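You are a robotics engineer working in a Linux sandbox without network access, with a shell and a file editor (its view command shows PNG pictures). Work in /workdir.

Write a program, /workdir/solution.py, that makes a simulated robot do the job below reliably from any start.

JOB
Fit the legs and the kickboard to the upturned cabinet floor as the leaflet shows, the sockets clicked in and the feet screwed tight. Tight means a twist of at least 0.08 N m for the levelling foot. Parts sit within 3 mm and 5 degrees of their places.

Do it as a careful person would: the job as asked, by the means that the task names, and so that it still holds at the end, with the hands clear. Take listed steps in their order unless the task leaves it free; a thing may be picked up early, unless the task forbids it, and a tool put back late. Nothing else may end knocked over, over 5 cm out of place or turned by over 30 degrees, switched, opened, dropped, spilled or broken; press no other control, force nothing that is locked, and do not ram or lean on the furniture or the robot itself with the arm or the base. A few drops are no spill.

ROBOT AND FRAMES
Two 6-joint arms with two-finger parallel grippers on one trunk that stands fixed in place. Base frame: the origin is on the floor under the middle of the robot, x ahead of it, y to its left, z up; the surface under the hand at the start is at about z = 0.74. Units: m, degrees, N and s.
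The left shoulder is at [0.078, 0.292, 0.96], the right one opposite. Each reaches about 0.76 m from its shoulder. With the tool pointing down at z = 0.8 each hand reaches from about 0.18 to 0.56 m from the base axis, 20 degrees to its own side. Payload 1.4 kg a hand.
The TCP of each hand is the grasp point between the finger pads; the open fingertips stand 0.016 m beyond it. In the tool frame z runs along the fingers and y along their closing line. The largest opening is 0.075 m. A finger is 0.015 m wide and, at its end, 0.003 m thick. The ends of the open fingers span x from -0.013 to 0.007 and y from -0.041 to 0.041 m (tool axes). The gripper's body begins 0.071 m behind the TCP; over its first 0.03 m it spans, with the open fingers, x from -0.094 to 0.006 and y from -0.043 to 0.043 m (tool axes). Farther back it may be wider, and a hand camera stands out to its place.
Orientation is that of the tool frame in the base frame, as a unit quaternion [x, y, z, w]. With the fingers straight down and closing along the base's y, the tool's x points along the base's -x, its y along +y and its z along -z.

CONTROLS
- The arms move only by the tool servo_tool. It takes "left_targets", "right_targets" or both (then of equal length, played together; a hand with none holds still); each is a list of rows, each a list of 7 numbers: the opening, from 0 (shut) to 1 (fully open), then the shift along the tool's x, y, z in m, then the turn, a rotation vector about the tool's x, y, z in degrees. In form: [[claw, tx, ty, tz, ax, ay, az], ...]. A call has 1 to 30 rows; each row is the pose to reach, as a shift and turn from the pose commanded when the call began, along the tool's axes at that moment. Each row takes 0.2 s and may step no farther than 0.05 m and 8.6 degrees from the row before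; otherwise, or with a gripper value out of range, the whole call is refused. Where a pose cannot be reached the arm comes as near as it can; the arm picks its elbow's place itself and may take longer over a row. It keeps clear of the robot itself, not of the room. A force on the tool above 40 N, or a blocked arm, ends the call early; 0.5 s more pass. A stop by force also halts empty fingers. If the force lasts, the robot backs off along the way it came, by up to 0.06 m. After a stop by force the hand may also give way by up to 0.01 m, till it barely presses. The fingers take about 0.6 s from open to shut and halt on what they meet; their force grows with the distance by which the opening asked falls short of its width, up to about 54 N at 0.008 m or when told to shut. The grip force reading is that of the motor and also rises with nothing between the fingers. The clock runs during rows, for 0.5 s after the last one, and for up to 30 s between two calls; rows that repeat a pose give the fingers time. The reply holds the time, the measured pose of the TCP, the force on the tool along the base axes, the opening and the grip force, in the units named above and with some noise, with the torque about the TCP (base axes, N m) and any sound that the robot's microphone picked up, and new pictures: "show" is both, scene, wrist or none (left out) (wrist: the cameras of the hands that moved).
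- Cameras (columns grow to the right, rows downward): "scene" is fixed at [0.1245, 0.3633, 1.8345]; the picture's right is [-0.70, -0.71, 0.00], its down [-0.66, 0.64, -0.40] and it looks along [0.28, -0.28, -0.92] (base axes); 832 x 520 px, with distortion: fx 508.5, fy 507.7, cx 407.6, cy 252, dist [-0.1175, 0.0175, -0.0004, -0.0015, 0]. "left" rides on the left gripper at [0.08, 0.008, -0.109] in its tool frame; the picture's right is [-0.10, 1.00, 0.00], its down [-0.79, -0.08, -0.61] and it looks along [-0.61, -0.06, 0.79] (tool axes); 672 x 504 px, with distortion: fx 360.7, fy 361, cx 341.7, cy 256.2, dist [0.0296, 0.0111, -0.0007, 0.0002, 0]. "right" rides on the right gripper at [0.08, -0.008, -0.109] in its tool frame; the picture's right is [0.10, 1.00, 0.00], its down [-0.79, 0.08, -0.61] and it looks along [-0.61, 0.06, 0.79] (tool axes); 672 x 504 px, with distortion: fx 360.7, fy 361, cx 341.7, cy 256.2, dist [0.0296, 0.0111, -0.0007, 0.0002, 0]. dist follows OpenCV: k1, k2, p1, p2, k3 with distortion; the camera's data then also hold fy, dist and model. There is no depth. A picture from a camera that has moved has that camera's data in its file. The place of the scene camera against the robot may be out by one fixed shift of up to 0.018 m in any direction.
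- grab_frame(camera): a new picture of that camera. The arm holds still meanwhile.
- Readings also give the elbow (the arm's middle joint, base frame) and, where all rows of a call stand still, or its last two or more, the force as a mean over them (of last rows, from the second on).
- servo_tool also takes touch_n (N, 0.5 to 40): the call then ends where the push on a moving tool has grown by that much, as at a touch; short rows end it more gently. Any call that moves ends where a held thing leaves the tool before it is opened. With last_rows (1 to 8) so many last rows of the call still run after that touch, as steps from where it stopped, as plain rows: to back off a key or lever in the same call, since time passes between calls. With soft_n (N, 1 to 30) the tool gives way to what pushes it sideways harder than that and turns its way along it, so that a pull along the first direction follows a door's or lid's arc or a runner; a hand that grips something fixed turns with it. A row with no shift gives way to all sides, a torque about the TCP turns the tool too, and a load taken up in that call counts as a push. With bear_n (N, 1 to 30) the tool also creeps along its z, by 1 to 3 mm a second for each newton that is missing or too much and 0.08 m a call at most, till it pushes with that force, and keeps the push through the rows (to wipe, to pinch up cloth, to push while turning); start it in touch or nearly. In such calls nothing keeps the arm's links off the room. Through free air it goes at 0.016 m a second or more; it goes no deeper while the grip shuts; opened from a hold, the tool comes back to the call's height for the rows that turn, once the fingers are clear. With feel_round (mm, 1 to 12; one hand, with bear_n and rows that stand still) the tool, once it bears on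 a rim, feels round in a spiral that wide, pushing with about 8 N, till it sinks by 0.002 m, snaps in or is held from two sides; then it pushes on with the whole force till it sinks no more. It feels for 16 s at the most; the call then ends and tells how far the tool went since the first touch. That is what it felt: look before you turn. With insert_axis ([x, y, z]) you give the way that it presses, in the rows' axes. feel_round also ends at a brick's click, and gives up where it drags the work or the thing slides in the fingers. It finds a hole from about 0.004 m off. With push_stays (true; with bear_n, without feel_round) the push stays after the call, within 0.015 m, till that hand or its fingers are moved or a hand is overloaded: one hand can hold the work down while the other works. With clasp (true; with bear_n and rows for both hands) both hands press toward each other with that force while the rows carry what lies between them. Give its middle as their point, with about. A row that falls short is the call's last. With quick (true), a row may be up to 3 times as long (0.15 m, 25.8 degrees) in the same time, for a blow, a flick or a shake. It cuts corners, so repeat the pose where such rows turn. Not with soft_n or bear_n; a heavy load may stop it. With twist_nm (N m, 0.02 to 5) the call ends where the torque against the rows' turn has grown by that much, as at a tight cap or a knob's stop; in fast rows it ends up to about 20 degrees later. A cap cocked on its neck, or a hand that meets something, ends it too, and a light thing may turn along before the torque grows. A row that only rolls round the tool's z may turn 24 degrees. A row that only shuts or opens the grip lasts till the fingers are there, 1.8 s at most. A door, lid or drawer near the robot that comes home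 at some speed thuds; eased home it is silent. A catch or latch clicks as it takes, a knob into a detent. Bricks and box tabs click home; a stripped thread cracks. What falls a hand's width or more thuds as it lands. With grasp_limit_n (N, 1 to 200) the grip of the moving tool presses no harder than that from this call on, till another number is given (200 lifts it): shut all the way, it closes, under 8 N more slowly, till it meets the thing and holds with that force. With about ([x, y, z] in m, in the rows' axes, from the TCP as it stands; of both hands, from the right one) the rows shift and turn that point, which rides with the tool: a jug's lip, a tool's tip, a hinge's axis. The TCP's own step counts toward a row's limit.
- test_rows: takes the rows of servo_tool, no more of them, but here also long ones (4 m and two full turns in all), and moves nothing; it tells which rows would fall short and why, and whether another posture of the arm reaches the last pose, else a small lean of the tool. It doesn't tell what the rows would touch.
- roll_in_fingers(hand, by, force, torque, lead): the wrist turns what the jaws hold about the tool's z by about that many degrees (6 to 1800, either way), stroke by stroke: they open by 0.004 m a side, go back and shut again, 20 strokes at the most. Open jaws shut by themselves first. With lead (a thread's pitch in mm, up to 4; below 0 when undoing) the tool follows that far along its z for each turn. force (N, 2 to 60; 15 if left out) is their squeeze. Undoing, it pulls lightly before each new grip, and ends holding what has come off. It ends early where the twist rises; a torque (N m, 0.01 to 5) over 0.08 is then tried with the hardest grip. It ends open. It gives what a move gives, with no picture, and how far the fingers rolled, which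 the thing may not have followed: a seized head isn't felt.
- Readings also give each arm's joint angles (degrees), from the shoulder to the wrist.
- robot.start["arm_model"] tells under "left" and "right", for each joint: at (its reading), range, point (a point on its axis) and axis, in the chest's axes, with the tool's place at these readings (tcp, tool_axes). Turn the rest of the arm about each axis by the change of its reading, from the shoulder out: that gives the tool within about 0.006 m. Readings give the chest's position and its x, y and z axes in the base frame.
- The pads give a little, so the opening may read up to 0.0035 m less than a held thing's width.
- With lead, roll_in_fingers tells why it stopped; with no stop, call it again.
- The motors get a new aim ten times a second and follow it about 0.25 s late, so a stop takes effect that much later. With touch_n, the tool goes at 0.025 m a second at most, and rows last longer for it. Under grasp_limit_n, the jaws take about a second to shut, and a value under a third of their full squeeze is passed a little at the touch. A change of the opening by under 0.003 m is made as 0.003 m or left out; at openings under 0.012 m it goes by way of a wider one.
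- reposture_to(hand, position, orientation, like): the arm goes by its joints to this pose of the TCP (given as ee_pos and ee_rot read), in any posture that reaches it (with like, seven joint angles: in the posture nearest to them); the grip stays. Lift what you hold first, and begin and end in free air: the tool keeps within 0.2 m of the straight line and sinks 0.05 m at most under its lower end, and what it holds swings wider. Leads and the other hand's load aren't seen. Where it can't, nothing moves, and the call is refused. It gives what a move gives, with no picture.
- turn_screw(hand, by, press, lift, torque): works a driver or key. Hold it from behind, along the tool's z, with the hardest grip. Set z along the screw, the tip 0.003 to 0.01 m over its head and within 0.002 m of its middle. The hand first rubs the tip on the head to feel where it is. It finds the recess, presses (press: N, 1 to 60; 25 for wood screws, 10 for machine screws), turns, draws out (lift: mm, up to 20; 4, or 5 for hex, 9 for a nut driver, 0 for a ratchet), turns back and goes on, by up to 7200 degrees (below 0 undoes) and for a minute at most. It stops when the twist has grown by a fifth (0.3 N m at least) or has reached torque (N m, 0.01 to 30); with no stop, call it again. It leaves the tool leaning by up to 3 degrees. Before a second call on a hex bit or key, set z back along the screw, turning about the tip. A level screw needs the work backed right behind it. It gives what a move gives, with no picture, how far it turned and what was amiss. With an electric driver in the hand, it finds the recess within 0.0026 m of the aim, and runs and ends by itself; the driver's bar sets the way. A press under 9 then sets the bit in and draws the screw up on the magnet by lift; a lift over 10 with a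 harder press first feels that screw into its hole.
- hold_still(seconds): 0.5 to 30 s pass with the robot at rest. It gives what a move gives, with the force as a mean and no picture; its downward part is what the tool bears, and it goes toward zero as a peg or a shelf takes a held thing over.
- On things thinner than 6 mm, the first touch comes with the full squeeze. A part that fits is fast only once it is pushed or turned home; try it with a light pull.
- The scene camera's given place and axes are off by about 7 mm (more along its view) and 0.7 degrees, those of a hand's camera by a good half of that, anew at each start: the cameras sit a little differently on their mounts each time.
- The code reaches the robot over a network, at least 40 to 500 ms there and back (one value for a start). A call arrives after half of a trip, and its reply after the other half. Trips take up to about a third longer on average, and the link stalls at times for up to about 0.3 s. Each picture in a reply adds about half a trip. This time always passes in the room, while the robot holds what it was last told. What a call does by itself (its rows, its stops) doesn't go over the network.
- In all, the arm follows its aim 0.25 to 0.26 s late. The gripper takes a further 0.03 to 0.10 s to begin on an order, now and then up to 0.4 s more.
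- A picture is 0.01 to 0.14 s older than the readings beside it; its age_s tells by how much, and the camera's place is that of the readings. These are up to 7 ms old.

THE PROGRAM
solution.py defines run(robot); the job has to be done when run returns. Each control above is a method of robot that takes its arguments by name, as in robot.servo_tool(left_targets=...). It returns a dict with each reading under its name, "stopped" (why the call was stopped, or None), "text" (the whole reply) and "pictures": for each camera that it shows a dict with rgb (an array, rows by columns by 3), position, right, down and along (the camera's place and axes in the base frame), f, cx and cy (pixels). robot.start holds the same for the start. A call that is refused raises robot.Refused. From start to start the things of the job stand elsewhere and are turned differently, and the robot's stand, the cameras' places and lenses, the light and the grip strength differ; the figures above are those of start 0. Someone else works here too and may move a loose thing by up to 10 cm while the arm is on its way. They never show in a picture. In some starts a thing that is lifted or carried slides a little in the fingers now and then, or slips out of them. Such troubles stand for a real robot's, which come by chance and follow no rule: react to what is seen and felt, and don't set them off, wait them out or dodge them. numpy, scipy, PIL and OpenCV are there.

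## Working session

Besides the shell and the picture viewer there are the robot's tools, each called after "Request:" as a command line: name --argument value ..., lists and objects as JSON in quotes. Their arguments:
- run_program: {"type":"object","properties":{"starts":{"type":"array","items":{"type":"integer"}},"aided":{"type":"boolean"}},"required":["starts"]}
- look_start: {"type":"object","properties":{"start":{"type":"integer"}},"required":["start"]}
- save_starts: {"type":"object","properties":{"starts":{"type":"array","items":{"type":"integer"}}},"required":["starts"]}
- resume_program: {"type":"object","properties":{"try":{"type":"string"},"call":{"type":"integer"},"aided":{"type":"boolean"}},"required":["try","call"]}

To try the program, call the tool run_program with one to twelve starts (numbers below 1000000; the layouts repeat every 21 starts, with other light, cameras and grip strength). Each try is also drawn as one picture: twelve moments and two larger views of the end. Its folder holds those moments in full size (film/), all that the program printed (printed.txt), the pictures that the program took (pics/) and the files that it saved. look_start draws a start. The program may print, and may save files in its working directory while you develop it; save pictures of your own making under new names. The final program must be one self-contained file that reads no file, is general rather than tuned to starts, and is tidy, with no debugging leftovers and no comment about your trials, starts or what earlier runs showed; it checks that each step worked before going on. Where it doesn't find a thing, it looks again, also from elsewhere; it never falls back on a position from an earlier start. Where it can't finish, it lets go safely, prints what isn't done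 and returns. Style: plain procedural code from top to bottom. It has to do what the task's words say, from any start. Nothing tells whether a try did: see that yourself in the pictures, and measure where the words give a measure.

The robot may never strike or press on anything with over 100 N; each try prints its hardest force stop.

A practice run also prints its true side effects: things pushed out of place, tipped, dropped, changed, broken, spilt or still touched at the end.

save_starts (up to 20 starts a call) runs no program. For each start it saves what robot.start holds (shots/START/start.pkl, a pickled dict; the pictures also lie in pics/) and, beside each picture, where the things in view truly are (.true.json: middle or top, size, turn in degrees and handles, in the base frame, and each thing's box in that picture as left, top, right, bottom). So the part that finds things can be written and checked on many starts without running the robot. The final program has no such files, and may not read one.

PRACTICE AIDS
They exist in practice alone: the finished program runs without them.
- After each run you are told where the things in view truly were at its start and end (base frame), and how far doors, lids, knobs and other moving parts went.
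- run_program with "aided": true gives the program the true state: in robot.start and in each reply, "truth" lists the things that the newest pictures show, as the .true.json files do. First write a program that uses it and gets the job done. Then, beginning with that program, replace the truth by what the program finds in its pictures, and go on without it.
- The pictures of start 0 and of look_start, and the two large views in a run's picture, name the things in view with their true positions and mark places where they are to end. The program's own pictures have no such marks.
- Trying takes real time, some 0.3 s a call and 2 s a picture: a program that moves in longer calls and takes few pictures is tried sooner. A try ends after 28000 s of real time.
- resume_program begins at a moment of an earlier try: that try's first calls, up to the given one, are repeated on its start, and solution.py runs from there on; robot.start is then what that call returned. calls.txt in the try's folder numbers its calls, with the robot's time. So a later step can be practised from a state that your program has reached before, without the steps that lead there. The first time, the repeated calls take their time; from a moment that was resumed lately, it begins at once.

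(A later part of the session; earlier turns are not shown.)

```bash
cd /workdir; cat src/p40_moving.py src/p45_clearance.py
```

```text
# ---------------------------------------------------------------- moving

WORLD = {}
ARMS = {}
STIFFNESS = np.array([80.0, 80.0, 80.0, 12.0, 10.0, 10.0])
FRICTION = np.array([0.42, 1.35, 1.05, 1.05, 0.95, 0.68]) * DEG
RUN_UP = np.array([1.0, 1.8, 1.5, -3.0, 1.6, 1.3]) * DEG
# A joint may run on to its aim, so on the way over things none is led downward.
NOT_DOWN = np.array([np.inf, 0, 0, np.inf, np.inf, np.inf])
STRAIGHT = 42 * DEG
WIDEST = 0.075
BOARD_WEIGHT = 3.2


def picture_pose(picture):
    turn = Rotation.from_matrix(np.c_[picture["right"], picture["down"], picture["along"]])
    return frame(turn.as_matrix(), picture["position"])


def read_joints(hand, reply):
    """The joint readings, sharpened by the finer reading of the tool's pose."""
    q = np.array(reply[hand + "_joint angles"])[[0, 1, 3, 4, 5, 6]] * DEG
    read = STANCE[hand] @ frame(Rotation.from_quat(reply[hand + "_ee_rot"]).as_matrix(),
                                reply[hand + "_ee_pos"])
    scale = spread(0.1, 0.08)
    rows = np.vstack([jacobian(hand, q) / scale[:, None], np.eye(6) / (0.04 * DEG)])
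    misses = np.r_[step_between(tool_at(hand, q), read) / scale, np.zeros(6)]
    return q + np.linalg.lstsq(rows, misses, rcond=None)[0]


def begin(robot):
    WORLD.update(robot=robot, reply=robot.start, things=[], sightings=[], sounds="", floor=None,
                 views=[], failed=[], plan={}, known=False, ground=None, slack=0.0,
                 random=np.random.default_rng(0),
                 white={hand: np.full(3, 180.0) for hand in HANDS})
    for hand in HANDS:
        STANCE[hand] = np.eye(4)
        q = read_joints(hand, robot.start)
        ARMS[hand] = {
            "q": q, "aim": q, "sure": False, "way": np.zeros(6), "claw": 1.0, "held": None,
            "opening": WIDEST, "errors": ERRORS.copy(), "calibrated": False,
            "drag": np.c_[np.zeros(6), FRICTION],
            "doubt": np.tile(np.diag([0.7, 0.2]) ** 2, (6, 1, 1)),
            "picture": robot.start["pictures"][hand],
            "seat": inverse(tool_at(hand, q)) @ picture_pose(robot.start["pictures"][hand])}


def burden(hand, q):
    """How far the weight of the board, if the hand holds it, bends each joint."""
    held = ARMS[hand]["held"]
    if not held or held["thing"]["kind"] != "board":
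        return np.zeros(6)
    middle = apply(tool_at(hand, q) @ held["grip"], 0.055 * UP)
    return jacobian(hand, q, middle)[2] * BOARD_WEIGHT / STIFFNESS


def lag_of(hand):
    """How far each joint trails its aim, apart from its sag."""
    arm = ARMS[hand]
    return arm["aim"] - arm["q"] - arm["drag"][:, 0] - burden(hand, arm["q"])


def note(reply):
    """Take over the readings of a reply."""
    WORLD["reply"] = reply
    WORLD["sounds"] += str(reply.get("heard") or "")
    for hand, arm in ARMS.items():
        arm["q"] = read_joints(hand, reply)
        arm["opening"] = reply[hand + "_opening"]
        arm["way"] = np.tanh(3 * lag_of(hand) / FRICTION)
    return reply


def posture(hand):
    """The true joint angles."""
    arm = ARMS[hand]
    return arm["q"] + joint_error(hand, arm["q"], arm["way"], arm["errors"])


def tool_now(hand):
    return tool_at(hand, posture(hand))


def as_read(hand, q, way=0.0):
    errors = ARMS[hand]["errors"]
    return q - joint_error(hand, q - errors[:6], way, errors)


def row_lengths(hand, postures):
    """The length of each step between postures, in rows at full speed."""
    tools = tool_at(hand, postures)
    steps = step_between(tools[:-1], tools[1:])
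    return np.maximum(np.linalg.norm(steps[:, :3], axis=1) / 0.042,
                      np.linalg.norm(steps[:, 3:], axis=1) / (7.5 * DEG))


def rows_through(hand, aims):
    """The aims with as many more between them as the robot needs."""
    rows = []
    for last, aim in zip([ARMS[hand]["aim"]] + aims, aims):
        size = 4 * row_lengths(hand, np.linspace(last, aim, 5)).max()
        rows += list(np.linspace(last, aim, int(size) + 2)[1:])
    return rows


def paced(hand, path, paces):
    """Postures, one a row, along a path; they keep under its paces, start gently and end gently."""
    along = np.r_[0, np.cumsum(row_lengths(hand, path) + 1e-9)]
    limits = np.ones(len(path)) * paces
    limits[[0, -1]] = np.minimum(limits[[0, -1]], 0.15)
    speeds = np.sqrt((limits ** 2 + 0.4 * np.abs(along[:, None] - along)).min(1))
    times = np.r_[0, np.cumsum(2 * np.diff(along) / (speeds[1:] + speeds[:-1]))]
    ticks = np.linspace(0, times[-1], int(times[-1]) + 2)[1:]
    return np.column_stack([np.interp(ticks, times, angles) for angles in path.T])


def send(hand, aims, claw=None, **options):
    """Play joint aims, one a row.

    The robot's own aim isn't sure after a stop, a nearly straight elbow or a joint at its limit,
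    nor after a long way.
    """
    arm = ARMS[hand]
    arm["claw"] = arm["claw"] if claw is None else float(np.clip(claw, 0, 1))
    aims = np.clip(bent(aims, LOWEST[2]), LOWEST - 3 * DEG, HIGHEST + 3 * DEG)
    arm["sure"] &= aims[:, 2].min() > STRAIGHT and leeway(aims).min() > 0
    while len(aims):
        steps = inverse(tool_at(hand, arm["aim"])) @ tool_at(hand, aims[:30])
        turns = vector_of(steps[:, :3, :3]) / DEG
        count = np.cumprod(np.linalg.norm(turns, axis=1) < 90).sum()
        rows = np.c_[np.full(len(steps), arm["claw"]), steps[:, :3, 3], turns][:count]
        extra = {key: options[key] for key in options if key != "show" or count == len(aims)}
        reply = WORLD["robot"].servo_tool(**{hand + "_targets": rows.tolist()}, **extra)
        arm["aim"], aims = aims[count - 1], aims[count:]
        if reply["stopped"]:
            arm["aim"], arm["sure"] = read_joints(hand, reply), False
            return note(reply)
        note(reply)
        if any(key.startswith(hand + " hand out of reach") for key in reply):
            far = row_lengths(hand, np.array([arm["q"], arm["aim"]]))[0] > 0.75
            arm["aim"] = arm["q"]
            reply = dict(take_aim(hand), stopped="out of reach" if far else None, pictures={})
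            if far:
                return reply
            aims = np.array(rows_through(hand, list(aims)))
    return reply


def friction_share(hand, q):
    """The friction in the second joint grows with its load."""
    return np.where(np.arange(6) == 1, 0.3 + 0.085 * np.abs(weight_torques(hand, q)), 1.0)


def learn_drag(hand, before, sides):
    """Update the sag and friction of the joints that were just driven to these sides."""
    arm = ARMS[hand]
    went = (arm["q"] - before) * sides / DEG
    lag = arm["aim"] - arm["q"] - burden(hand, arm["q"])
    for j in np.nonzero(sides)[0]:
        doubt = arm["doubt"][j] + np.diag([0.04, 0.005])
        row = np.array([1.0, sides[j] * friction_share(hand, arm["q"])[j]])
        miss = lag[j] - row @ arm["drag"][j]
        if went[j] > 0.35 or miss * sides[j] > 0:
            gain = doubt @ row / (row @ doubt @ row + 0.3 ** 2)
            arm["drag"][j] += gain * miss
            doubt = doubt - np.outer(gain, row @ doubt)
        arm["drag"][j, 1] = np.clip(arm["drag"][j, 1], 0.5 * FRICTION[j], 1.6 * FRICTION[j])
        arm["doubt"][j] = doubt


def follow(hand, postures, claw=None, load=0.0, rest=1, lead=np.inf, **options):
    """Move through true postures, one a row, leading each joint by its friction, up to lead.

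    load holds joint torques to add; rest is the number of rows for which the last one is kept.
    """
    arm = ARMS[hand]
    if arm["q"][2] < 17 * DEG:
        take_aim(hand)
    last, way, aims = posture(hand), np.zeros(6), []
    for q in np.atleast_2d(postures):
        moves = np.abs(q - last) > 0.1 * DEG
        way = np.where(moves, np.sign(q - last), way)
        side = np.where(way != 0, way, arm["way"])
        friction = arm["drag"][:, 1] * friction_share(hand, q) * (side + way) / 2
        aims.append(as_read(hand, q, side) + arm["drag"][:, 0] + np.minimum(friction, lead)
                    + load / STIFFNESS + burden(hand, q))
        last = np.where(moves, q, last)
    rest += 3 * (aims[-1][2] < STRAIGHT)
    return send(hand, np.array(rows_through(hand, aims) + aims[-1:] * rest), claw, **options)


def sweep(hand, postures, pace, **options):
    """Move smoothly through postures."""
    return follow(hand, paced(hand, filled([posture(hand), *postures]), pace), **options)


def filled(postures):
    """The postures with more between them, in small steps."""
    return np.vstack([np.linspace(a, b, int(np.abs(a - b).max() / (2 * DEG)) + 2)
                      for a, b in zip(postures, postures[1:])])


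def glide(hand, goal, pace=0.3, **options):
    """Move the tool along the straight way to a pose."""
    start = tool_now(hand)
    poses = [moved(start, part * step_between(start, goal)) for part in np.linspace(0, 1, 7)[1:]]
    return sweep(hand, joints_for(hand, np.array(poses)), pace, **options)


def run_in(hand, q, joints=1.0, **options):
    """Come down to a posture with a run-up for the joints; from rest they would jump."""
    start = q - joints * RUN_UP
    check_aim(hand)
    unhindered(hand, sweep(hand, [start], 0.25))
    before = ARMS[hand]["q"]
    reply = unhindered(hand, follow(hand, np.linspace(start, q, 6)[1:], rest=2, **options))
    if q[2] > 34 * DEG:
        learn_drag(hand, before, np.sign(joints * RUN_UP))
    return reply


def trim(hand, point, miss, **options):
    """Make up for a level miss of a point by the wrist alone, which stops more exactly."""
    q = posture(hand)
    q[3:5] -= np.linalg.solve(jacobian(hand, q, point)[:2, 3:5], miss[:2])
    return run_in(hand, q, np.array([0, 0, 0, 0.6, 1, 0]), **options)


def relax(hand, **options):
    """Stop pushing."""
    return follow(hand, posture(hand), **options)


def set_claw(hand, opening, rows=4, **options):
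    return send(hand, np.array([ARMS[hand]["aim"]] * rows), opening / WIDEST, **options)


def take_aim(hand):
    """Give the arm a known aim again, where it stands, with the elbow bent the usual way."""
    arm, robot = ARMS[hand], WORLD["robot"]
    aim = bent(arm["q"] + arm["drag"][:, 0] + burden(hand, arm["q"]), 28 * DEG)
    tool = inverse(STANCE[hand]) @ tool_at(hand, aim)
    turn = Rotation.from_matrix(tool[:3, :3]).as_quat()
    try:
        reply = robot.reposture_to(hand=hand, position=tool[:3, 3].tolist(),
                                   orientation=turn.tolist(),
                                   like=np.insert(aim / DEG, 2, 0).tolist())
    except robot.Refused:
        dbg("take_aim refused", (aim / DEG).round())  #D
        return WORLD["reply"]
    dbg("resync", hand[0], ((arm["aim"] - aim) / DEG).round(1), ((read_joints(hand, reply) - arm["q"]) / DEG).round(1))  #D
    arm["aim"], arm["sure"] = aim, True
    return note(reply)


def check_aim(hand):
    """Renew an aim that isn't sure, or lies farther off than the arm's friction explains."""
    arm = ARMS[hand]
    if not arm["sure"] or (np.abs(lag_of(hand)) > arm["drag"][:, 1] + 0.9 * DEG).any():
        take_aim(hand)


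# ---------------------------------------------------------------- keeping clear

# What each thing takes up, in mm: middle, half sizes, and whether it is round about z.
BULK = {
    "socket": [((0, 0, 8), (29, 29, 8), False), ((0, 0, 27), (23, 23, 11), True)],
    "leg": [((0, 0, 47.5), (16, 16, 47.5), True)],
    "foot": [((0, 0, 15), (10, 10, 15), True), ((0, 0, 39), (17, 17, 9), True),
             ((0, 0, 56), (27, 27, 8), True)],
    "clip": [((0, 0, 8), (21, 21, 8), True), ((0, 29, 8), (10, 10, 8), False)],
    "floor": [((0, 0, -8), (170, 120, 8), False)],
    "board": [((0, 0, 57.5), (170, 8, 57.5), False), ((-115, -12, 38), (15, 5, 16), False),
              ((115, -12, 38), (15, 5, 16), False)],
    "stand": [((0, 0, 15), (69, 30, 15), False)],
    "block": [((0, 0, 21), (78, 78, 21), False)],
    "leaflet": [((0, 0, z + 19), (215, 97 - 0.36 * z, 19), False) for z in range(0, 265, 38)],
    "trunk": [((40, 0, 800), (146, 456, 58), False), ((-20, 0, 1300), (75, 75, 500), True)],
    "shoulders": [((60, y, 900), (72, 72, 120), True) for y in (-300, 300)],
}
TRUNK = {"kind": "trunk", "pose": np.eye(4)}
NO_LOAD = np.zeros((0, 4))


def finger_balls():
    balls = []
    for z, far, radius in ((14, -10, 2), (7, -13, 2), (0, -18, 2.5), (-8, -25, 3.5), (-17, -33, 5),
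                           (-28, -42, 7), (-42, -55, 10), (-58, -85, 11)):
        for x in np.linspace(7 - radius, far + radius, int(-far / (6 + radius)) + 2):
            balls.append((x, radius, z, radius))
    return np.array(balls) * MM


FINGER_BALLS = finger_balls()
BODY_BALLS = MM * np.array(
    [(x, y, -82, 14) for x in (-80, -56, -32, -8) for y in (-32, -11, 11, 32)]
    + [(-44, 0, -120, 34), (-44, 0, -160, 38), (15, 0, -125, 8), (35, 0, -122, 8),
       (55, 0, -119, 8)]
    + [(x, y, z, radius) for x, z, radius in ((78, -118, 12), (88, -137, 18)) for y in (-6, 6)])


def skin(kind):
    """Points on a thing's surface."""
    points = []
    for middle, half, round_ in BULK[kind]:
        if round_:
            points.append(middle + prism(circle(half[0], 12), -half[2], half[2]))
            points.append(middle + layers((circle(half[0], 12), 0)))
        else:
            points.append(np.add(middle, box(*(np.linspace(-h, h, int(h / 12) + 2) for h in half))))
    return np.vstack(points) * MM


SKINS = {kind: skin(kind) for kind in ("socket", "leg", "foot", "clip", "board")}


def distance_to(thing, points):
    back, shape = inverse(thing["pose"]) / MM, np.shape(points)[:-1]
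    local = (back[:3, :3] @ np.reshape(points, (-1, 3)).T + back[:3, 3:]).astype(np.float32)
    nearest = np.inf
    for middle, half, round_ in BULK[thing["kind"]]:
        x, y, z = (np.abs(row - at) for row, at in zip(local, middle))
        out = [np.sqrt(x * x + y * y) - half[0]] if round_ else [x - half[0], y - half[1]]
        out.append(z - half[2])
        nearest = np.minimum(nearest, np.sqrt(sum(np.maximum(way, 0) ** 2 for way in out))
                             + np.minimum(np.maximum.reduce(out), 0))
    return nearest.reshape(shape) * MM


def hand_balls(opening):
    finger = FINGER_BALLS + (0, opening / 2, 0, 0)
    return np.vstack([finger, finger * (1, -1, 1, 1), BODY_BALLS])


def arm_balls(hand, q):
    """Middles and radii of balls that cover the arm's links."""
    places = chain(hand, q)[1]
    spots = [(1, 0.5, 0.045), (1, 1.0, 0.06), (2, 0.25, 0.05), (2, 0.5, 0.04), (2, 0.75, 0.04),
             (2, 1.0, 0.045), (3, 0.6, 0.05)]
    middles = [places[..., j, :] * (1 - at) + places[..., j + 1, :] * at for j, at, _ in spots]
    return np.stack(middles, -2), np.array([radius for _, _, radius in spots])


def gaps(middles, radii, things, table=True):
    """The least distance of each row of balls from the things; far ones aren't measured.

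    A thing marked as tippy has a margin round it, and beyond that its distance counts by half.
    """
    gap = (middles[..., 2] - radii).min(-1) - TABLE if table else np.ones(middles.shape[:-2])
    centres = (middles[:, 0] + middles[:, -1]) / 2
    size = np.sqrt(((middles - centres[:, None]) ** 2 @ np.ones(3)).max(-1)) + radii.max()
    for thing in things:
        margin, care = (0.005, 2) if thing.get("tippy") else (0, 1)
        near = distance_to(thing, centres) - size - margin < np.clip(gap * care, 0, 0.06)
        if near.any():
            apart = (distance_to(thing, middles[near]) - radii).min(-1) - margin
            gap[near] = np.min([gap[near], apart, apart / care], 0)
    return gap


def obstacles(*but):
    held = [arm["held"]["thing"] for arm in ARMS.values() if arm["held"]]
    return [t for t in WORLD["things"] if not any(t is other for other in list(but) + held)]


def drawn(*but):
    """The things that show in pictures, and aren't held."""
    return obstacles(*but) + [TRUNK]


def other_hand(hand):
    return HANDS[hand == "left"]


def clearance(hand, postures, opening, things, load=NO_LOAD):
    """For each posture, how clear the arm is of the things, and of the robot by its readings."""
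    balls, things = np.vstack([hand_balls(opening), load]), things + [TRUNK]
    gap = np.minimum(gaps(apply(tool_at(hand, postures), balls[:, :3]), balls[:, 3], things),
                     gaps(*arm_balls(hand, postures), things))
    postures = as_read(hand, postures)
    own, sizes = arm_balls(hand, postures)
    middles = apply(tool_at(hand, postures), balls[:, :3])
    body = [{"kind": kind, "pose": STANCE[hand]} for kind in ("trunk", "shoulders")]
    upper = np.sqrt((middles - own[:, :1]) ** 2 @ np.ones(3)) - balls[:, 3] - 0.055
    return gap, np.min([gaps(middles, balls[:, 3], body, False) - 0.004, upper.min(-1),
                        gaps(own, sizes, body[:1], False)], 0)


def load_balls(hand):
    """Points that cover what the hand holds, as balls."""
    held = ARMS[hand]["held"]
    if not held:
        return NO_LOAD
    points = apply(held["grip"], SKINS[held["thing"]["kind"]])
    return np.c_[points, np.zeros(len(points))]


def rough_balls(hand, q, load):
    """Middles and radii of a few balls that cover the whole arm, and of those of its load."""
    balls = np.vstack([MM * np.array([(-10, 0, -10, 50), (-44, 0, -75, 75), (-44, 0, -150, 45),
                                      (30, 0, -120, 20), (80, 0, -114, 25)]), load])
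    middles, radii = arm_balls(hand, q)
    return (np.concatenate([middles, apply(tool_at(hand, q), balls[:, :3])], -2),
            np.r_[radii, balls[:, 3]])


def room(hand, postures):
    """For each posture, how clear the arm and its load are of the things and the robot."""
    postures, other, load = np.atleast_2d(postures), other_hand(hand), load_balls(hand)
    held = ARMS[other]["held"]
    things = obstacles() + ([dict(held["thing"], pose=part_now(other))] if held else [])
    gap = np.minimum(*clearance(hand, postures, ARMS[hand]["opening"], things, load))
    middles, radii = rough_balls(hand, postures, load)
    for middle, radius in zip(*rough_balls(other, posture(other), NO_LOAD)):
        apart = np.linalg.norm(middles - middle, axis=-1) - radii - radius
        gap = np.minimum(gap, apart.min(-1) - 0.03)
    return gap


def way_room(hand, postures):
    """What room a way has to spare; near its ends it needs no more than they have."""
    path = filled(postures)
    gap = room(hand, path)
    places = tool_at(hand, path)[:, :3, 3]
    wanted, needed = 0.03, 0.012
    for end in (0, -1):
        apart = np.linalg.norm(places - places[end], axis=1) + 0.1 * np.abs(path - path[end]).max(1)
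        wanted = np.minimum(wanted, gap[end] - 0.003 + 0.25 * apart)
        needed = np.minimum(needed, gap[end] - 0.006 + 0.06 * apart)
    return (gap - wanted).min() if (gap > needed).all() else -np.inf


def as_easy(q, start, give):
    """Whether a posture keeps off the limits and a straight elbow, or is about as near as start."""
    return (leeway(q) > min(leeway(start), 0) - give * DEG
            and q[2] > min(start[2], STRAIGHT) - (2 + 2 * give) * DEG)


def lifted(hand, q, height):
    """The posture that has the hand and its load above that height, tipped as little as it can."""
    tool, _, axes = chain(hand, q)
    balls = np.vstack([hand_balls(ARMS[hand]["opening"]), load_balls(hand)])
    outward = np.cross(axes[1], UP)
    choices = product(range(0, 50, 4), range(0, 30, 2))
    for tip, back in sorted(choices, key=lambda choice: choice[0] + 3 * choice[1]):
        pose = moved(tool, np.r_[-0.01 * back * outward, -tip * DEG * axes[1]])
        rise = height - (apply(pose, balls[:, :3])[:, 2] - balls[:, 3]).min()
        if rise <= 0 and not tip and not back:
            return q
        higher = joints_for(hand, shifted(pose, max(rise, 0) * UP))
        if as_easy(higher, q, 0):
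            return higher
    return q


def way_out(hand, q, height):
    """The clearest way from a posture up to a height: at once, or drawn back first."""
    tool = tool_at(hand, q)
    inward = unit((SHOULDER[hand] - tool[:3, 3]) * (1, 1, 0))
    shifts = np.array([0 * UP, 0.03 * UP, -0.05 * tool[:3, 2], 0.03 * unit(UP + inward)])
    best, most = [q], -np.inf
    for back in joints_for(hand, shifted(tool, shifts)):
        if most < 0 and as_easy(back, q, 2):
            way = [q, back, lifted(hand, back, height)]
            best, most = max((best, most), (way, way_room(hand, way)), key=lambda pair: pair[1])
    return best


def ways_to(hand, goal):
    """Ways worth trying: over all that may stand on the table, unless the goal is near.

    A part is carried lower where there is room, so that it wouldn't fall far.
    """
    start, ends = posture(hand), []
    if np.abs(step_between(*tool_at(hand, np.array([start, goal]))) / spread(120, 25)).max() < 1:
        yield [start, goal]
    for height in (0.81, 0.84) * bool(ARMS[hand]["held"]) + (0.87, 0.9, 0.93, 0.97, 1.02):
        first, last = way_out(hand, start, height), way_out(hand, goal, height)[::-1]
        ends.append((first, last))
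        yield first + last
        yield first + [lifted(hand, (first[-1] + last[0]) / 2, height)] + last
    for first, last in ends * 14:
        between = np.array([first[-1], last[0]]) + WORLD["random"].normal(0, 18 * DEG, (2, 6))
        yield first + list(np.clip(between, LOWEST, HIGHEST)) + last


def plan_way(hand, goal):
    """Postures that lead to the goal, raised as far as the things on the way need it."""
    best, most = None, -np.inf
    for tried, way in enumerate(ways_to(hand, goal)):
        spare = way_room(hand, way)
        if spare > most:
            best, most = way, spare
        if most > -0.0004 * tried:
            break
    return best


def unhindered(hand, reply):
    if reply["stopped"]:
        raise RuntimeError("the %s arm was stopped: %s" % (hand, reply["stopped"]))
    return reply


def travel(hand, goal, pace=0.9, **options):
    """Go to a posture by a clear way, the slower the less room it has."""
    check_aim(hand)
    way = plan_way(hand, goal)
    if way is None:
        raise RuntimeError("the %s arm has no clear way" % hand)
    path = filled(way)
    paces = np.clip(room(hand, path) / 0.065, 0.2, pace)
    ARMS[hand]["sure"] &= np.ptp(path, axis=0).max() < 25 * DEG
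    return unhindered(hand, follow(hand, paced(hand, path, paces), lead=NOT_DOWN, **options))


def park(hand):
    goal = np.array([-35, -25, 75, 60, 90, 0]) * DEG
    if np.abs(posture(hand) - goal).max() > 6 * DEG:
        travel(hand, goal)
```

```bash
cd /workdir; cat src/p20_vision.py; cat hooks.py; cat build.py
```

```text
# ---------------------------------------------------------------- edge fitting

# Nominal colours, as parts of the floor's white; a pair of them gives the channel of an edge.
COLOURS = np.array([[0.78, 0.67, 0.48], [0.18, 0.18, 0.19], [0.5, 0.52, 0.55], [1.0, 1.0, 1.0],
                    [0.52, 0.64, 0.54], [0.85, 0.62, 0.42], [0.03, 0.03, 0.03], [0.3, 0.26, 0.2],
                    [0.2, 0.2, 0.2], [0.6, 0.5, 0.35]])


def edge_channels():
    """Per pair (inside, outside) the mix of colours that rises outward, or zeros."""
    table = np.zeros((len(COLOURS), len(COLOURS), 3))
    for a, b in ((BLACK, TOP), (BLACK, WHITE), (BLACK, GREEN), (BLACK, WOOD), (BLACK, GREY),
                 (BLACK, RIM), (VOID, BLACK), (HOLE, WHITE), (HOLE, WOOD),
                 (TOP, WHITE), (RIM, WHITE), (WOOD, WHITE), (HAND, WHITE), (HAND, TOP),
                 (HAND, GREEN), (HAND, WOOD), (HAND, RIM)):
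        table[a, b] = unit(COLOURS[b] - COLOURS[a])
    for a in (GREY, GREEN):
        for b in (TOP, WOOD, RIM):
            table[a, b] = (1.6, 0.0, -1.5) if a == GREY else (2.0, -1.7, 0.0)
    table[GREY, GREEN] = (-1.0, 2.0, -1.0)
    table[GREY, WHITE] = (2.5, 0.3, -2.3)
    table[GREEN, WHITE] = (1.6, -2.6, 1.0)
    return table - table.transpose(1, 0, 2)


CHANNELS = edge_channels()


def make_view(picture, pose, white):
    return {"rgb": picture["rgb"], "white": np.float32(white), "pose": pose,
            "f": np.array([picture["f"], picture.get("fy", picture["f"])]),
            "centre": np.array([picture["cx"], picture["cy"]]),
            "dist": np.array(picture.get("dist", np.zeros(5)), float), "own": []}


def colours_of(view):
    """The view's picture, as parts of the floor's white."""
    return cv2.transform(view["rgb"].astype(np.float32), np.diag(1 / view["white"]))


def to_pixels(view, xy):
    k1, k2, p1, p2, k3 = view["dist"]
    x, y = xy[..., 0], xy[..., 1]
    r = np.minimum(x * x + y * y, 2.0)
    gain = 1 + r * (k1 + r * (k2 + r * k3))
    bent = np.stack([x * gain + 2 * p1 * x * y + p2 * (r + 2 * x * x),
                     y * gain + 2 * p2 * x * y + p1 * (r + 2 * y * y)], -1)
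    return bent * view["f"] + view["centre"]


def project(view, points):
    local = apply(inverse(view["pose"]), points)
    return to_pixels(view, local[..., :2] / np.maximum(local[..., 2:], 1e-3))


def to_rays(view, pixels):
    lens = np.array([[view["f"][0], 0, view["centre"][0]], [0, view["f"][1], view["centre"][1]],
                     [0, 0, 1]])
    xy = cv2.undistortPoints(np.array(pixels, float).reshape(-1, 1, 2), lens, view["dist"])[:, 0]
    return np.c_[xy, np.ones(len(xy))] @ view["pose"][:3, :3].T


def on_level(view, pixels, height):
    rays = to_rays(view, pixels)
    eye = view["pose"][:3, 3]
    return eye + rays * (height - eye[2]) / np.minimum(rays[:, 2:], -1e-3)


def inside_picture(view, pixels, margin):
    rows, columns = view["rgb"].shape[:2]
    return ((pixels > margin) & (pixels < np.array([columns, rows]) - 1 - margin)).all(-1)


def cast(view, things, xy):
    """Material, depth and index of the thing that each ray meets first."""
    rays = np.c_[xy, np.ones(len(xy))]
    depth = np.full(len(rays), np.inf)
    material = np.full(len(rays), TOP)
    owner = np.full(len(rays), -1)
    ways = unit(rays)
    for index, thing in enumerate(things):
        pose = inverse(view["pose"]) @ thing["pose"]
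        for piece in SHAPES[thing["kind"]]:
            middle = apply(pose, piece["middle"])
            along = ways @ middle
            near = np.nonzero((middle @ middle - along ** 2 < piece["radius"] ** 2)
                              & (along > -piece["radius"]))[0]
            if not len(near):
                continue
            normals = piece["planes"][:, :3] @ pose[:3, :3].T
            slope = rays[near] @ normals.T
            slope[np.abs(slope) < 1e-12] = 1e-12
            reach = (normals @ pose[:3, 3] - piece["planes"][:, 3]) / slope
            enter = np.where(slope < 0, reach, -np.inf).max(1)
            leave = np.where(slope > 0, reach, np.inf).min(1)
            enter -= 0.004 * (piece["material"] == VOID) * (enter < leave)
            hit = (enter < leave) & (enter > 0) & (enter < depth[near])
            depth[near[hit]], material[near[hit]] = enter[hit], piece["material"]
            owner[near[hit]] = index
    return material, depth, owner


def outline(view, things, spacing):
    """Points on the outlines of the things' pieces (camera frame), and outward normals."""
    points, normals = [np.zeros((0, 3))], [np.zeros((0, 2))]
    for thing in things:
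        pose = inverse(view["pose"]) @ thing["pose"]
        eye = inverse(pose)[:3, 3]
        for piece in SHAPES[thing["kind"]]:
            if not piece["traced"]:
                continue
            facing = piece["faces"][:, :3] @ eye + piece["faces"][:, 3] > 0
            rim = facing[piece["between"][:, 0]] != facing[piece["between"][:, 1]]
            ends = apply(pose, piece["edges"][rim])
            ends = ends[ends[:, :, 2].max(1) > 0.03]
            if not len(ends):
                continue
            length = np.linalg.norm(ends[:, 1] - ends[:, 0], axis=1)
            total = np.r_[0, np.cumsum(length)]
            middle = apply(pose, piece["middle"])
            gap = spacing * np.linalg.norm(middle) / view["f"][0] * piece["sparse"]
            marks = np.arange(gap / 2, total[-1], gap)
            which = np.searchsorted(total, marks) - 1
            way = ends[which, 1] - ends[which, 0]
            spot = ends[which, 0] + way * ((marks - total[which]) / length[which])[:, None]
            plane = np.cross(spot, way)
            plane *= -np.sign(plane @ middle)[:, None]
            ahead = spot[:, 2] > 0.03
            points.append(spot[ahead])
            normals.append(unit(plane[ahead, :2]))
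    return np.vstack(points), np.vstack(normals)


def over_table(view, points):
    """Whether the table lies behind each point (camera frame)."""
    eye, rays = view["pose"][:3, 3], unit(points) @ view["pose"][:3, :3].T
    spots = eye[:2] + rays[:, :2] * (TABLE - eye[2]) / np.minimum(rays[:, 2:], -1e-3)
    return ((spots > AREA[0]) & (spots < AREA[1])).all(1)


def visible_edges(view, things, others, reach, spacing=3.0):
    """Outline points that show a colour step: base frame place, normal and channel of each."""
    points, normals = outline(view, things, spacing)
    xy = points[:, :2] / points[:, 2:]
    keep = (np.abs(xy) < 1.3).all(1) & inside_picture(view, to_pixels(view, xy), reach + 3)
    points, normals, xy = points[keep], normals[keep], xy[keep]
    scene = things + others + view["own"]
    offsets = np.array([-1.0, 1.5, 3.0, -3.0 - reach, 3.0 + reach]) / view["f"][0]
    probes = (xy[None] + offsets[:, None, None] * normals[None]).reshape(-1, 2)
    material, depth, owner = (a.reshape(5, -1) for a in cast(view, scene, probes))
    channel = CHANNELS[material[0], material[1]]
    keep = (owner[0] >= 0) & (owner[0] < len(things)) & channel.any(1)
    keep &= (material[1] == material[2]) & (depth[0] > points[:, 2] - 0.02)
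    keep &= (depth[1] > points[:, 2] - 0.004) | (owner[1] == owner[0])
    keep &= ~((material == HAND) & (material[0] != HAND)).any(0)
    keep &= (material[0] != GREEN) | (owner[1] >= 0) | over_table(view, points)
    return apply(view["pose"], points[keep]), normals[keep], channel[keep]


def find_steps(view, points, normals, channel, reach):
    """How far along its normal each edge lies in the picture (pixels), and its strength."""
    ticks = np.arange(-reach - 3, reach + 3.01, 0.5)
    across = normals[:, ::-1] * (1, -1)
    line = project(view, points)[:, None] + ticks[None, :, None] * normals[:, None]
    picture, profile = colours_of(view), 0
    for side in (-1.0, 0.0, 1.0):
        spots = (line + side * across[:, None]).astype(np.float32)
        profile = profile + cv2.remap(picture, spots[..., 0], spots[..., 1], cv2.INTER_LINEAR,
                                      borderMode=cv2.BORDER_REPLICATE) / 3
    slope = ndimage.gaussian_filter1d((profile * channel[:, None]).sum(2), 1.6, order=1) * 2
    peak = (slope[:, 6:-6] >= slope[:, 5:-7]) & (slope[:, 6:-6] > slope[:, 7:-5])
    score = slope[:, 6:-6] * peak * np.exp(-0.5 * (ticks[6:-6] / reach) ** 2)
    best = score.argmax(1) + 6
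    rows = np.arange(len(best))
    before, at, after = slope[rows, best - 1], slope[rows, best], slope[rows, best + 1]
    fine = np.clip((after - before) / np.maximum(2 * (2 * at - before - after), 1e-9), -1, 1)
    return ticks[best] + 0.5 * fine, np.where(score.max(1) > 0, at, 0.0)


def edge_rows(view, points, normals, origin):
    """Pixels along each normal per shift and turn of the points about the origin."""
    local = apply(inverse(view["pose"]), points)
    xy = local[:, :2] / local[:, 2:]
    pull = np.c_[normals, -(normals * xy).sum(1)] * view["f"][0] / local[:, 2:]
    pull = pull @ view["pose"][:3, :3].T
    return np.c_[pull, np.cross(points - origin, pull)]


def fit_edges(views, things, others, slack, reaches=(10, 5, 3, 2), centre=None, spacing=3.0):
    """Move the things as one until their outlines lie on the pictures' edges.

    slack gives the deviations allowed from centre (left out: the first thing's pose). The result
    holds the first thing's pose, the information on it, the number of edges that should show, and
    the share and count of them that agree.
    """
    pose = things[0]["pose"]
    centre = pose if centre is None else centre
    prior = np.diag(1 / np.asarray(slack) ** 2)
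    result = {"pose": pose, "info": np.zeros((6, 6)), "share": 0.0, "count": 0, "edges": 0}
    for reach in reaches:
        change = pose @ inverse(things[0]["pose"])
        placed = [{"kind": t["kind"], "pose": change @ t["pose"]} for t in things]
        terms = []
        for view in views:
            points, normals, channel = visible_edges(view, placed, others, reach, spacing)
            if len(points):
                miss, strength = find_steps(view, points, normals, channel, reach)
                terms.append(np.c_[edge_rows(view, points, normals, pose[:3, 3]), miss,
                                   np.clip(strength / 0.012 - 0.3, 0, 1)])
        if sum(map(len, terms)) < 8:
            continue
        terms = np.vstack(terms)
        rows, miss, clear = terms[:, :6], terms[:, 6], terms[:, 7]
        back, step = step_between(pose, centre), np.zeros(6)
        for width in np.geomspace(reach, max(0.12 * reach, 0.35), 6):
            weight = clear / (1 + ((miss - rows @ step) / width) ** 2) ** 2
            info = (rows.T * weight) @ rows / max(0.7, 0.15 * reach) ** 2
            pull = rows.T @ (weight * miss) / max(0.7, 0.15 * reach) ** 2
            step = np.linalg.solve(info + prior, pull + prior @ back)
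        pose = moved(pose, step)
        agree = (np.abs(miss - rows @ step) < 0.9) & (clear > 0.3)
        result = {"pose": pose, "info": info, "share": agree.mean(), "count": int(agree.sum()),
                  "edges": len(agree)}
    return result


import pickle as _pk, time as _time, traceback as _tb, os as _os
np.set_printoptions(suppress=True,linewidth=250,precision=2)
cv2.setNumThreads(1)
_OUT=open('out.txt','w'); _LOG=open('log.pkl','wb'); _N=[0,0]; _os.makedirs('fits',exist_ok=True)
def dbg(*a):
    _OUT.write('%d %.0fs '%(_N[0],WORLD['reply']['clock'])+' '.join('%g'%round(x,2) if isinstance(x,float) else str(x) for x in a)+'\n'); _OUT.flush()
def mmd(step): return np.r_[np.asarray(step[:3])/MM,np.asarray(step[3:])/DEG].round(1)
_KNOWN=('_ee_pos','_ee_rot','_wrist_force','_mean force','_wrist_torque','_opening','_grasp_force','_joint angles','_elbow',' z of')
class _Proxy:
    def __init__(s,r):
        s.r=r; s.start=r.start; s.Refused=r.Refused
        _pk.dump(('start',{a:({c:{x:y for x,y in p.items() if x!='rgb'} for c,p in b.items()} if a=='pictures' else b) for a,b in r.start.items()}),_LOG)
    def __getattr__(s,name):
        def f(**k):
            r=getattr(s.r,name)(**k); _N[0]+=1
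            for c,p in r.get('pictures',{}).items(): p['call']=(_N[0],c)
            slim={a:({c:{x:y for x,y in p.items() if x!='rgb'} for c,p in b.items()} if a=='pictures' else b) for a,b in r.items()}
            _pk.dump(('call',_N[0],name,k,slim),_LOG); _LOG.flush()
            ex={a:b for a,b in r.items() if not a.endswith(_KNOWN) and a not in ('text','clock','truth','pictures','chest position','chest axes','stops so far') and b is not None}
            if ex: dbg('!',name,ex)
            return r
        return f
_make_view=make_view
def make_view(picture,pose,white):
    v=_make_view(picture,pose,white); v['call']=picture.get('call'); return v
def slim_view(v): return {k:x for k,x in v.items() if k!='rgb'}
def _draw(view,things,others,size=300):
    pts,n,c=visible_edges(view,list(things),list(others),2,2.0); U=project(view,pts)
    im=(255*np.clip(colours_of(view)*.85,0,1)**.6).astype(np.uint8)
    m=project(view,apply(things[0]['pose'],np.vstack([p['points'] for p in SHAPES[things[0]['kind']]]))); m=np.clip(m,0,im.shape[1::-1]); lo,hi=m.min(0),m.max(0); c=(lo+hi)/2; half=max(hi-lo)/2+15
    if half>150: size*=2
    scale=size/2/half; o=c-half
    im=cv2.warpAffine(im,np.array([[scale,0,-o[0]*scale],[0,scale,-o[1]*scale]]),(size,size),flags=cv2.INTER_CUBIC)
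    for u in (U-o)*scale: cv2.circle(im,(int(u[0]*16),int(u[1]*16)),10,(255,0,0),-1,cv2.LINE_AA,4)
    return np.ascontiguousarray(im[::-1,::-1]) if view.get('hand') else im
def dbg_fit(tag,views,things,others,fit):
    ch=fit['pose']@inverse(things[0]['pose']); placed=[{'kind':t['kind'],'pose':ch@t['pose']} for t in things]
    sd=np.sqrt(np.diag(np.linalg.inv(fit['info']+np.diag(spread(50,20)**-2.))))
    dbg('fit',tag,things[0]['kind'],'%.2f'%fit['share'],fit['count'],'d',mmd(step_between(things[0]['pose'],fit['pose'])),'sd',mmd(sd),'at',(fit['pose'][:3,3]/MM).round(1),'%.1f'%(yaw_of(fit['pose'])/DEG),'%.1f'%(tilt_of(fit['pose'])/DEG))
    _pk.dump(('fit',_N[0],tag,[slim_view(v) for v in views],[dict(t) for t in things],[dict(t) for t in others],fit),_LOG); _LOG.flush()
    _N[1]+=1; im=_draw(views[-1],placed,others); cv2.putText(im,'%d %s %.2f'%(_N[0],tag,fit['share']),(3,14),0,.45,(255,255,0),1)
    cv2.imwrite('fits/%04d_%03d_%s_%s.jpg'%(_N[0],_N[1],tag,things[0]['kind']),im[...,::-1])
def dbg_arm(tag,hand,goal=None):
    a=ARMS[hand]; r=WORLD['reply']; T=tool_now(hand)
    dbg(tag,hand[0],'tcp',(T[:3,3]/MM).round(1),*(['err',mmd(step_between(goal,T))] if goal is not None else []),'lag',((a['aim']-a['q'])/DEG).round(1),'F',np.round(r.get(hand+'_mean force',r[hand+'_wrist_force']),1),'T',r[hand+'_wrist_torque'],'o',round(a['opening']/MM,1),r[hand+'_grasp_force'])
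def dbg_state(tag=''):
    arms={h:dict(a,picture={k:v for k,v in a['picture'].items() if k!='rgb'}) for h,a in ARMS.items()}
    _pk.dump(('state',_N[0],_pk.dumps(({k:v for k,v in WORLD.items() if k not in ('robot','reply','views')},arms,STANCE)),tag),_LOG); _LOG.flush(); dbg('STATE',tag)
_STATE=None
def restore(robot):
    import base64
    w,a,st=_pk.loads(base64.b64decode(_STATE[1])); _N[0]=_STATE[0]; WORLD.update(w,robot=robot,reply=robot.start,views=[]); ARMS.update(a); STANCE.update(st)
    for x in ARMS.values(): x['picture']['rgb']=np.zeros((504,672,3),np.uint8)
    dbg('RESUMED')
def _logged(run):
    def wrapped(robot):
        t=_time.process_time()
        try: run(_Proxy(robot))
        except Exception: _OUT.write(_tb.format_exc()); print('CRASH',_tb.format_exc()[-100:])
        dbg_state(); _OUT.write('cpu %.0f s\n'%(_time.process_time()-t)); _OUT.flush()
    return wrapped
_KINDS={'cabinet leg':'leg','leg socket':'socket','levelling foot':'foot','plinth clip':'clip','cabinet floor':'floor','green kickboard':'board'}
def truth_things(reply):
    out=[]
    tr=reply['truth']
    for t in tr:
        k=_KINDS.get(t['name'])
        if not k: continue
        T=frame(rot_z(t['yaw']*DEG),[*t['centre'][:2],t['foot_top_z'][0]])
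        if k=='floor': T[2,3]=.756
        if k=='board': T=T@frame(place=(0,.0045,0))
        if k=='clip': T=T@frame(place=(0,-.0115,0))
        out.append({'kind':k,'pose':T,'tilt':t['tilt']})
    return out
def dbg_truth(kind,near,reply=None):
    r=reply or WORLD['reply']
    if 'truth' not in r: return
    c=[t for t in r['truth'] if _KINDS.get(t['name'])==kind]
    if c:
        t=min(c,key=lambda t:np.linalg.norm(np.array(t['centre'][:2])-near[:2])); dbg('   truth',kind,t['centre'],t['foot_top_z'],'yaw',t['yaw'],'tilt',t['tilt'])
def dbg_part(tag,hand,T):
    a=ARMS[hand]; r=WORLD['reply']
    dbg(tag,'err',*mmd(step_between(T,part_now(hand))),'lag',*((a['aim']-a['q'])/DEG).round(1),'F',*np.round(r.get(hand+'_mean force',r[hand+'_wrist_force']),0),'T',*r[hand+'_wrist_torque'])
def dbg_views(views):
    _pk.dump(('views',_N[0],[slim_view(v) for v in views]),_LOG); _LOG.flush()
def dbg_world():
    dbg('WORLD',' '.join('%s%s%s'%(t['kind'],(middle_of(t)/MM).round().astype(int).tolist(),'' if tilt_of(t['pose'])<.1 else 't%.0f'%(tilt_of(t['pose'])/DEG)) for t in WORLD['things'] if 'seat' not in t))
def dbg_plan(p):
    t=p['thing']; T=t['pose']@p['grip']
    dbg('PLAN',t['kind'],(middle_of(t)/MM).round(),'tilt %.0f'%(tilt_of(t['pose'])/DEG),p['hand'],'seat',p['seat'],'slant %.0f'%(np.arccos(-T[2,2])/DEG),'pad',(apply(p['grip'],PAD)/MM).round(),(joints_for(p['hand'],T)/DEG).round(),*([] if p['seat'] is not None else ['to',(p['pose'][:3,3]/MM).round(),'tilt %.0f'%(tilt_of(p['pose'])/DEG)]))
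def dbg_resume(robot):
    if _STATE: restore(robot)
_begin,_glance=begin,glance
def begin(robot):
    if not _STATE: _begin(robot)
def glance():
    if not _STATE: _glance()
import sys,glob,re,pickle,base64
# build.py release | build.py dev [extra.py ..] [RUN:CALL]
src=''.join(open(f).read() for f in sorted(glob.glob('/workdir/src/p*.py')))
if sys.argv[1]=='release':
    src=''.join(l for l in src.splitlines(True) if not l.rstrip().endswith('#D')).rstrip()+'\n'
else:
    src+='\n'+open('/workdir/hooks.py').read()
    for a in sys.argv[2:]:
        if a.startswith('W:'):
            _,w,n=a.split(':'); src+='\n_STATE=(%d,%r)\n'%(int(n),base64.b64encode(open(f'/workdir/tmp/world{w}.pkl','rb').read()))
        elif ':' in a:
            run,n=a.split(':'); f=open(f'/workdir/runs/{run}/log.pkl','rb')
            while True:
                l=pickle.load(f)
                if l[0]=='state' and l[1]==int(n): break
            src+='\n_STATE=(%d,%r)\n'%(l[1],base64.b64encode(l[2]))
        else: src+='\n'+open(a).read()
    src+='\nrun=_logged(run)\n'
compile(src,'solution.py','exec'); open('/workdir/solution.py','w').write(src); print(len(src.splitlines()),'lines')
```

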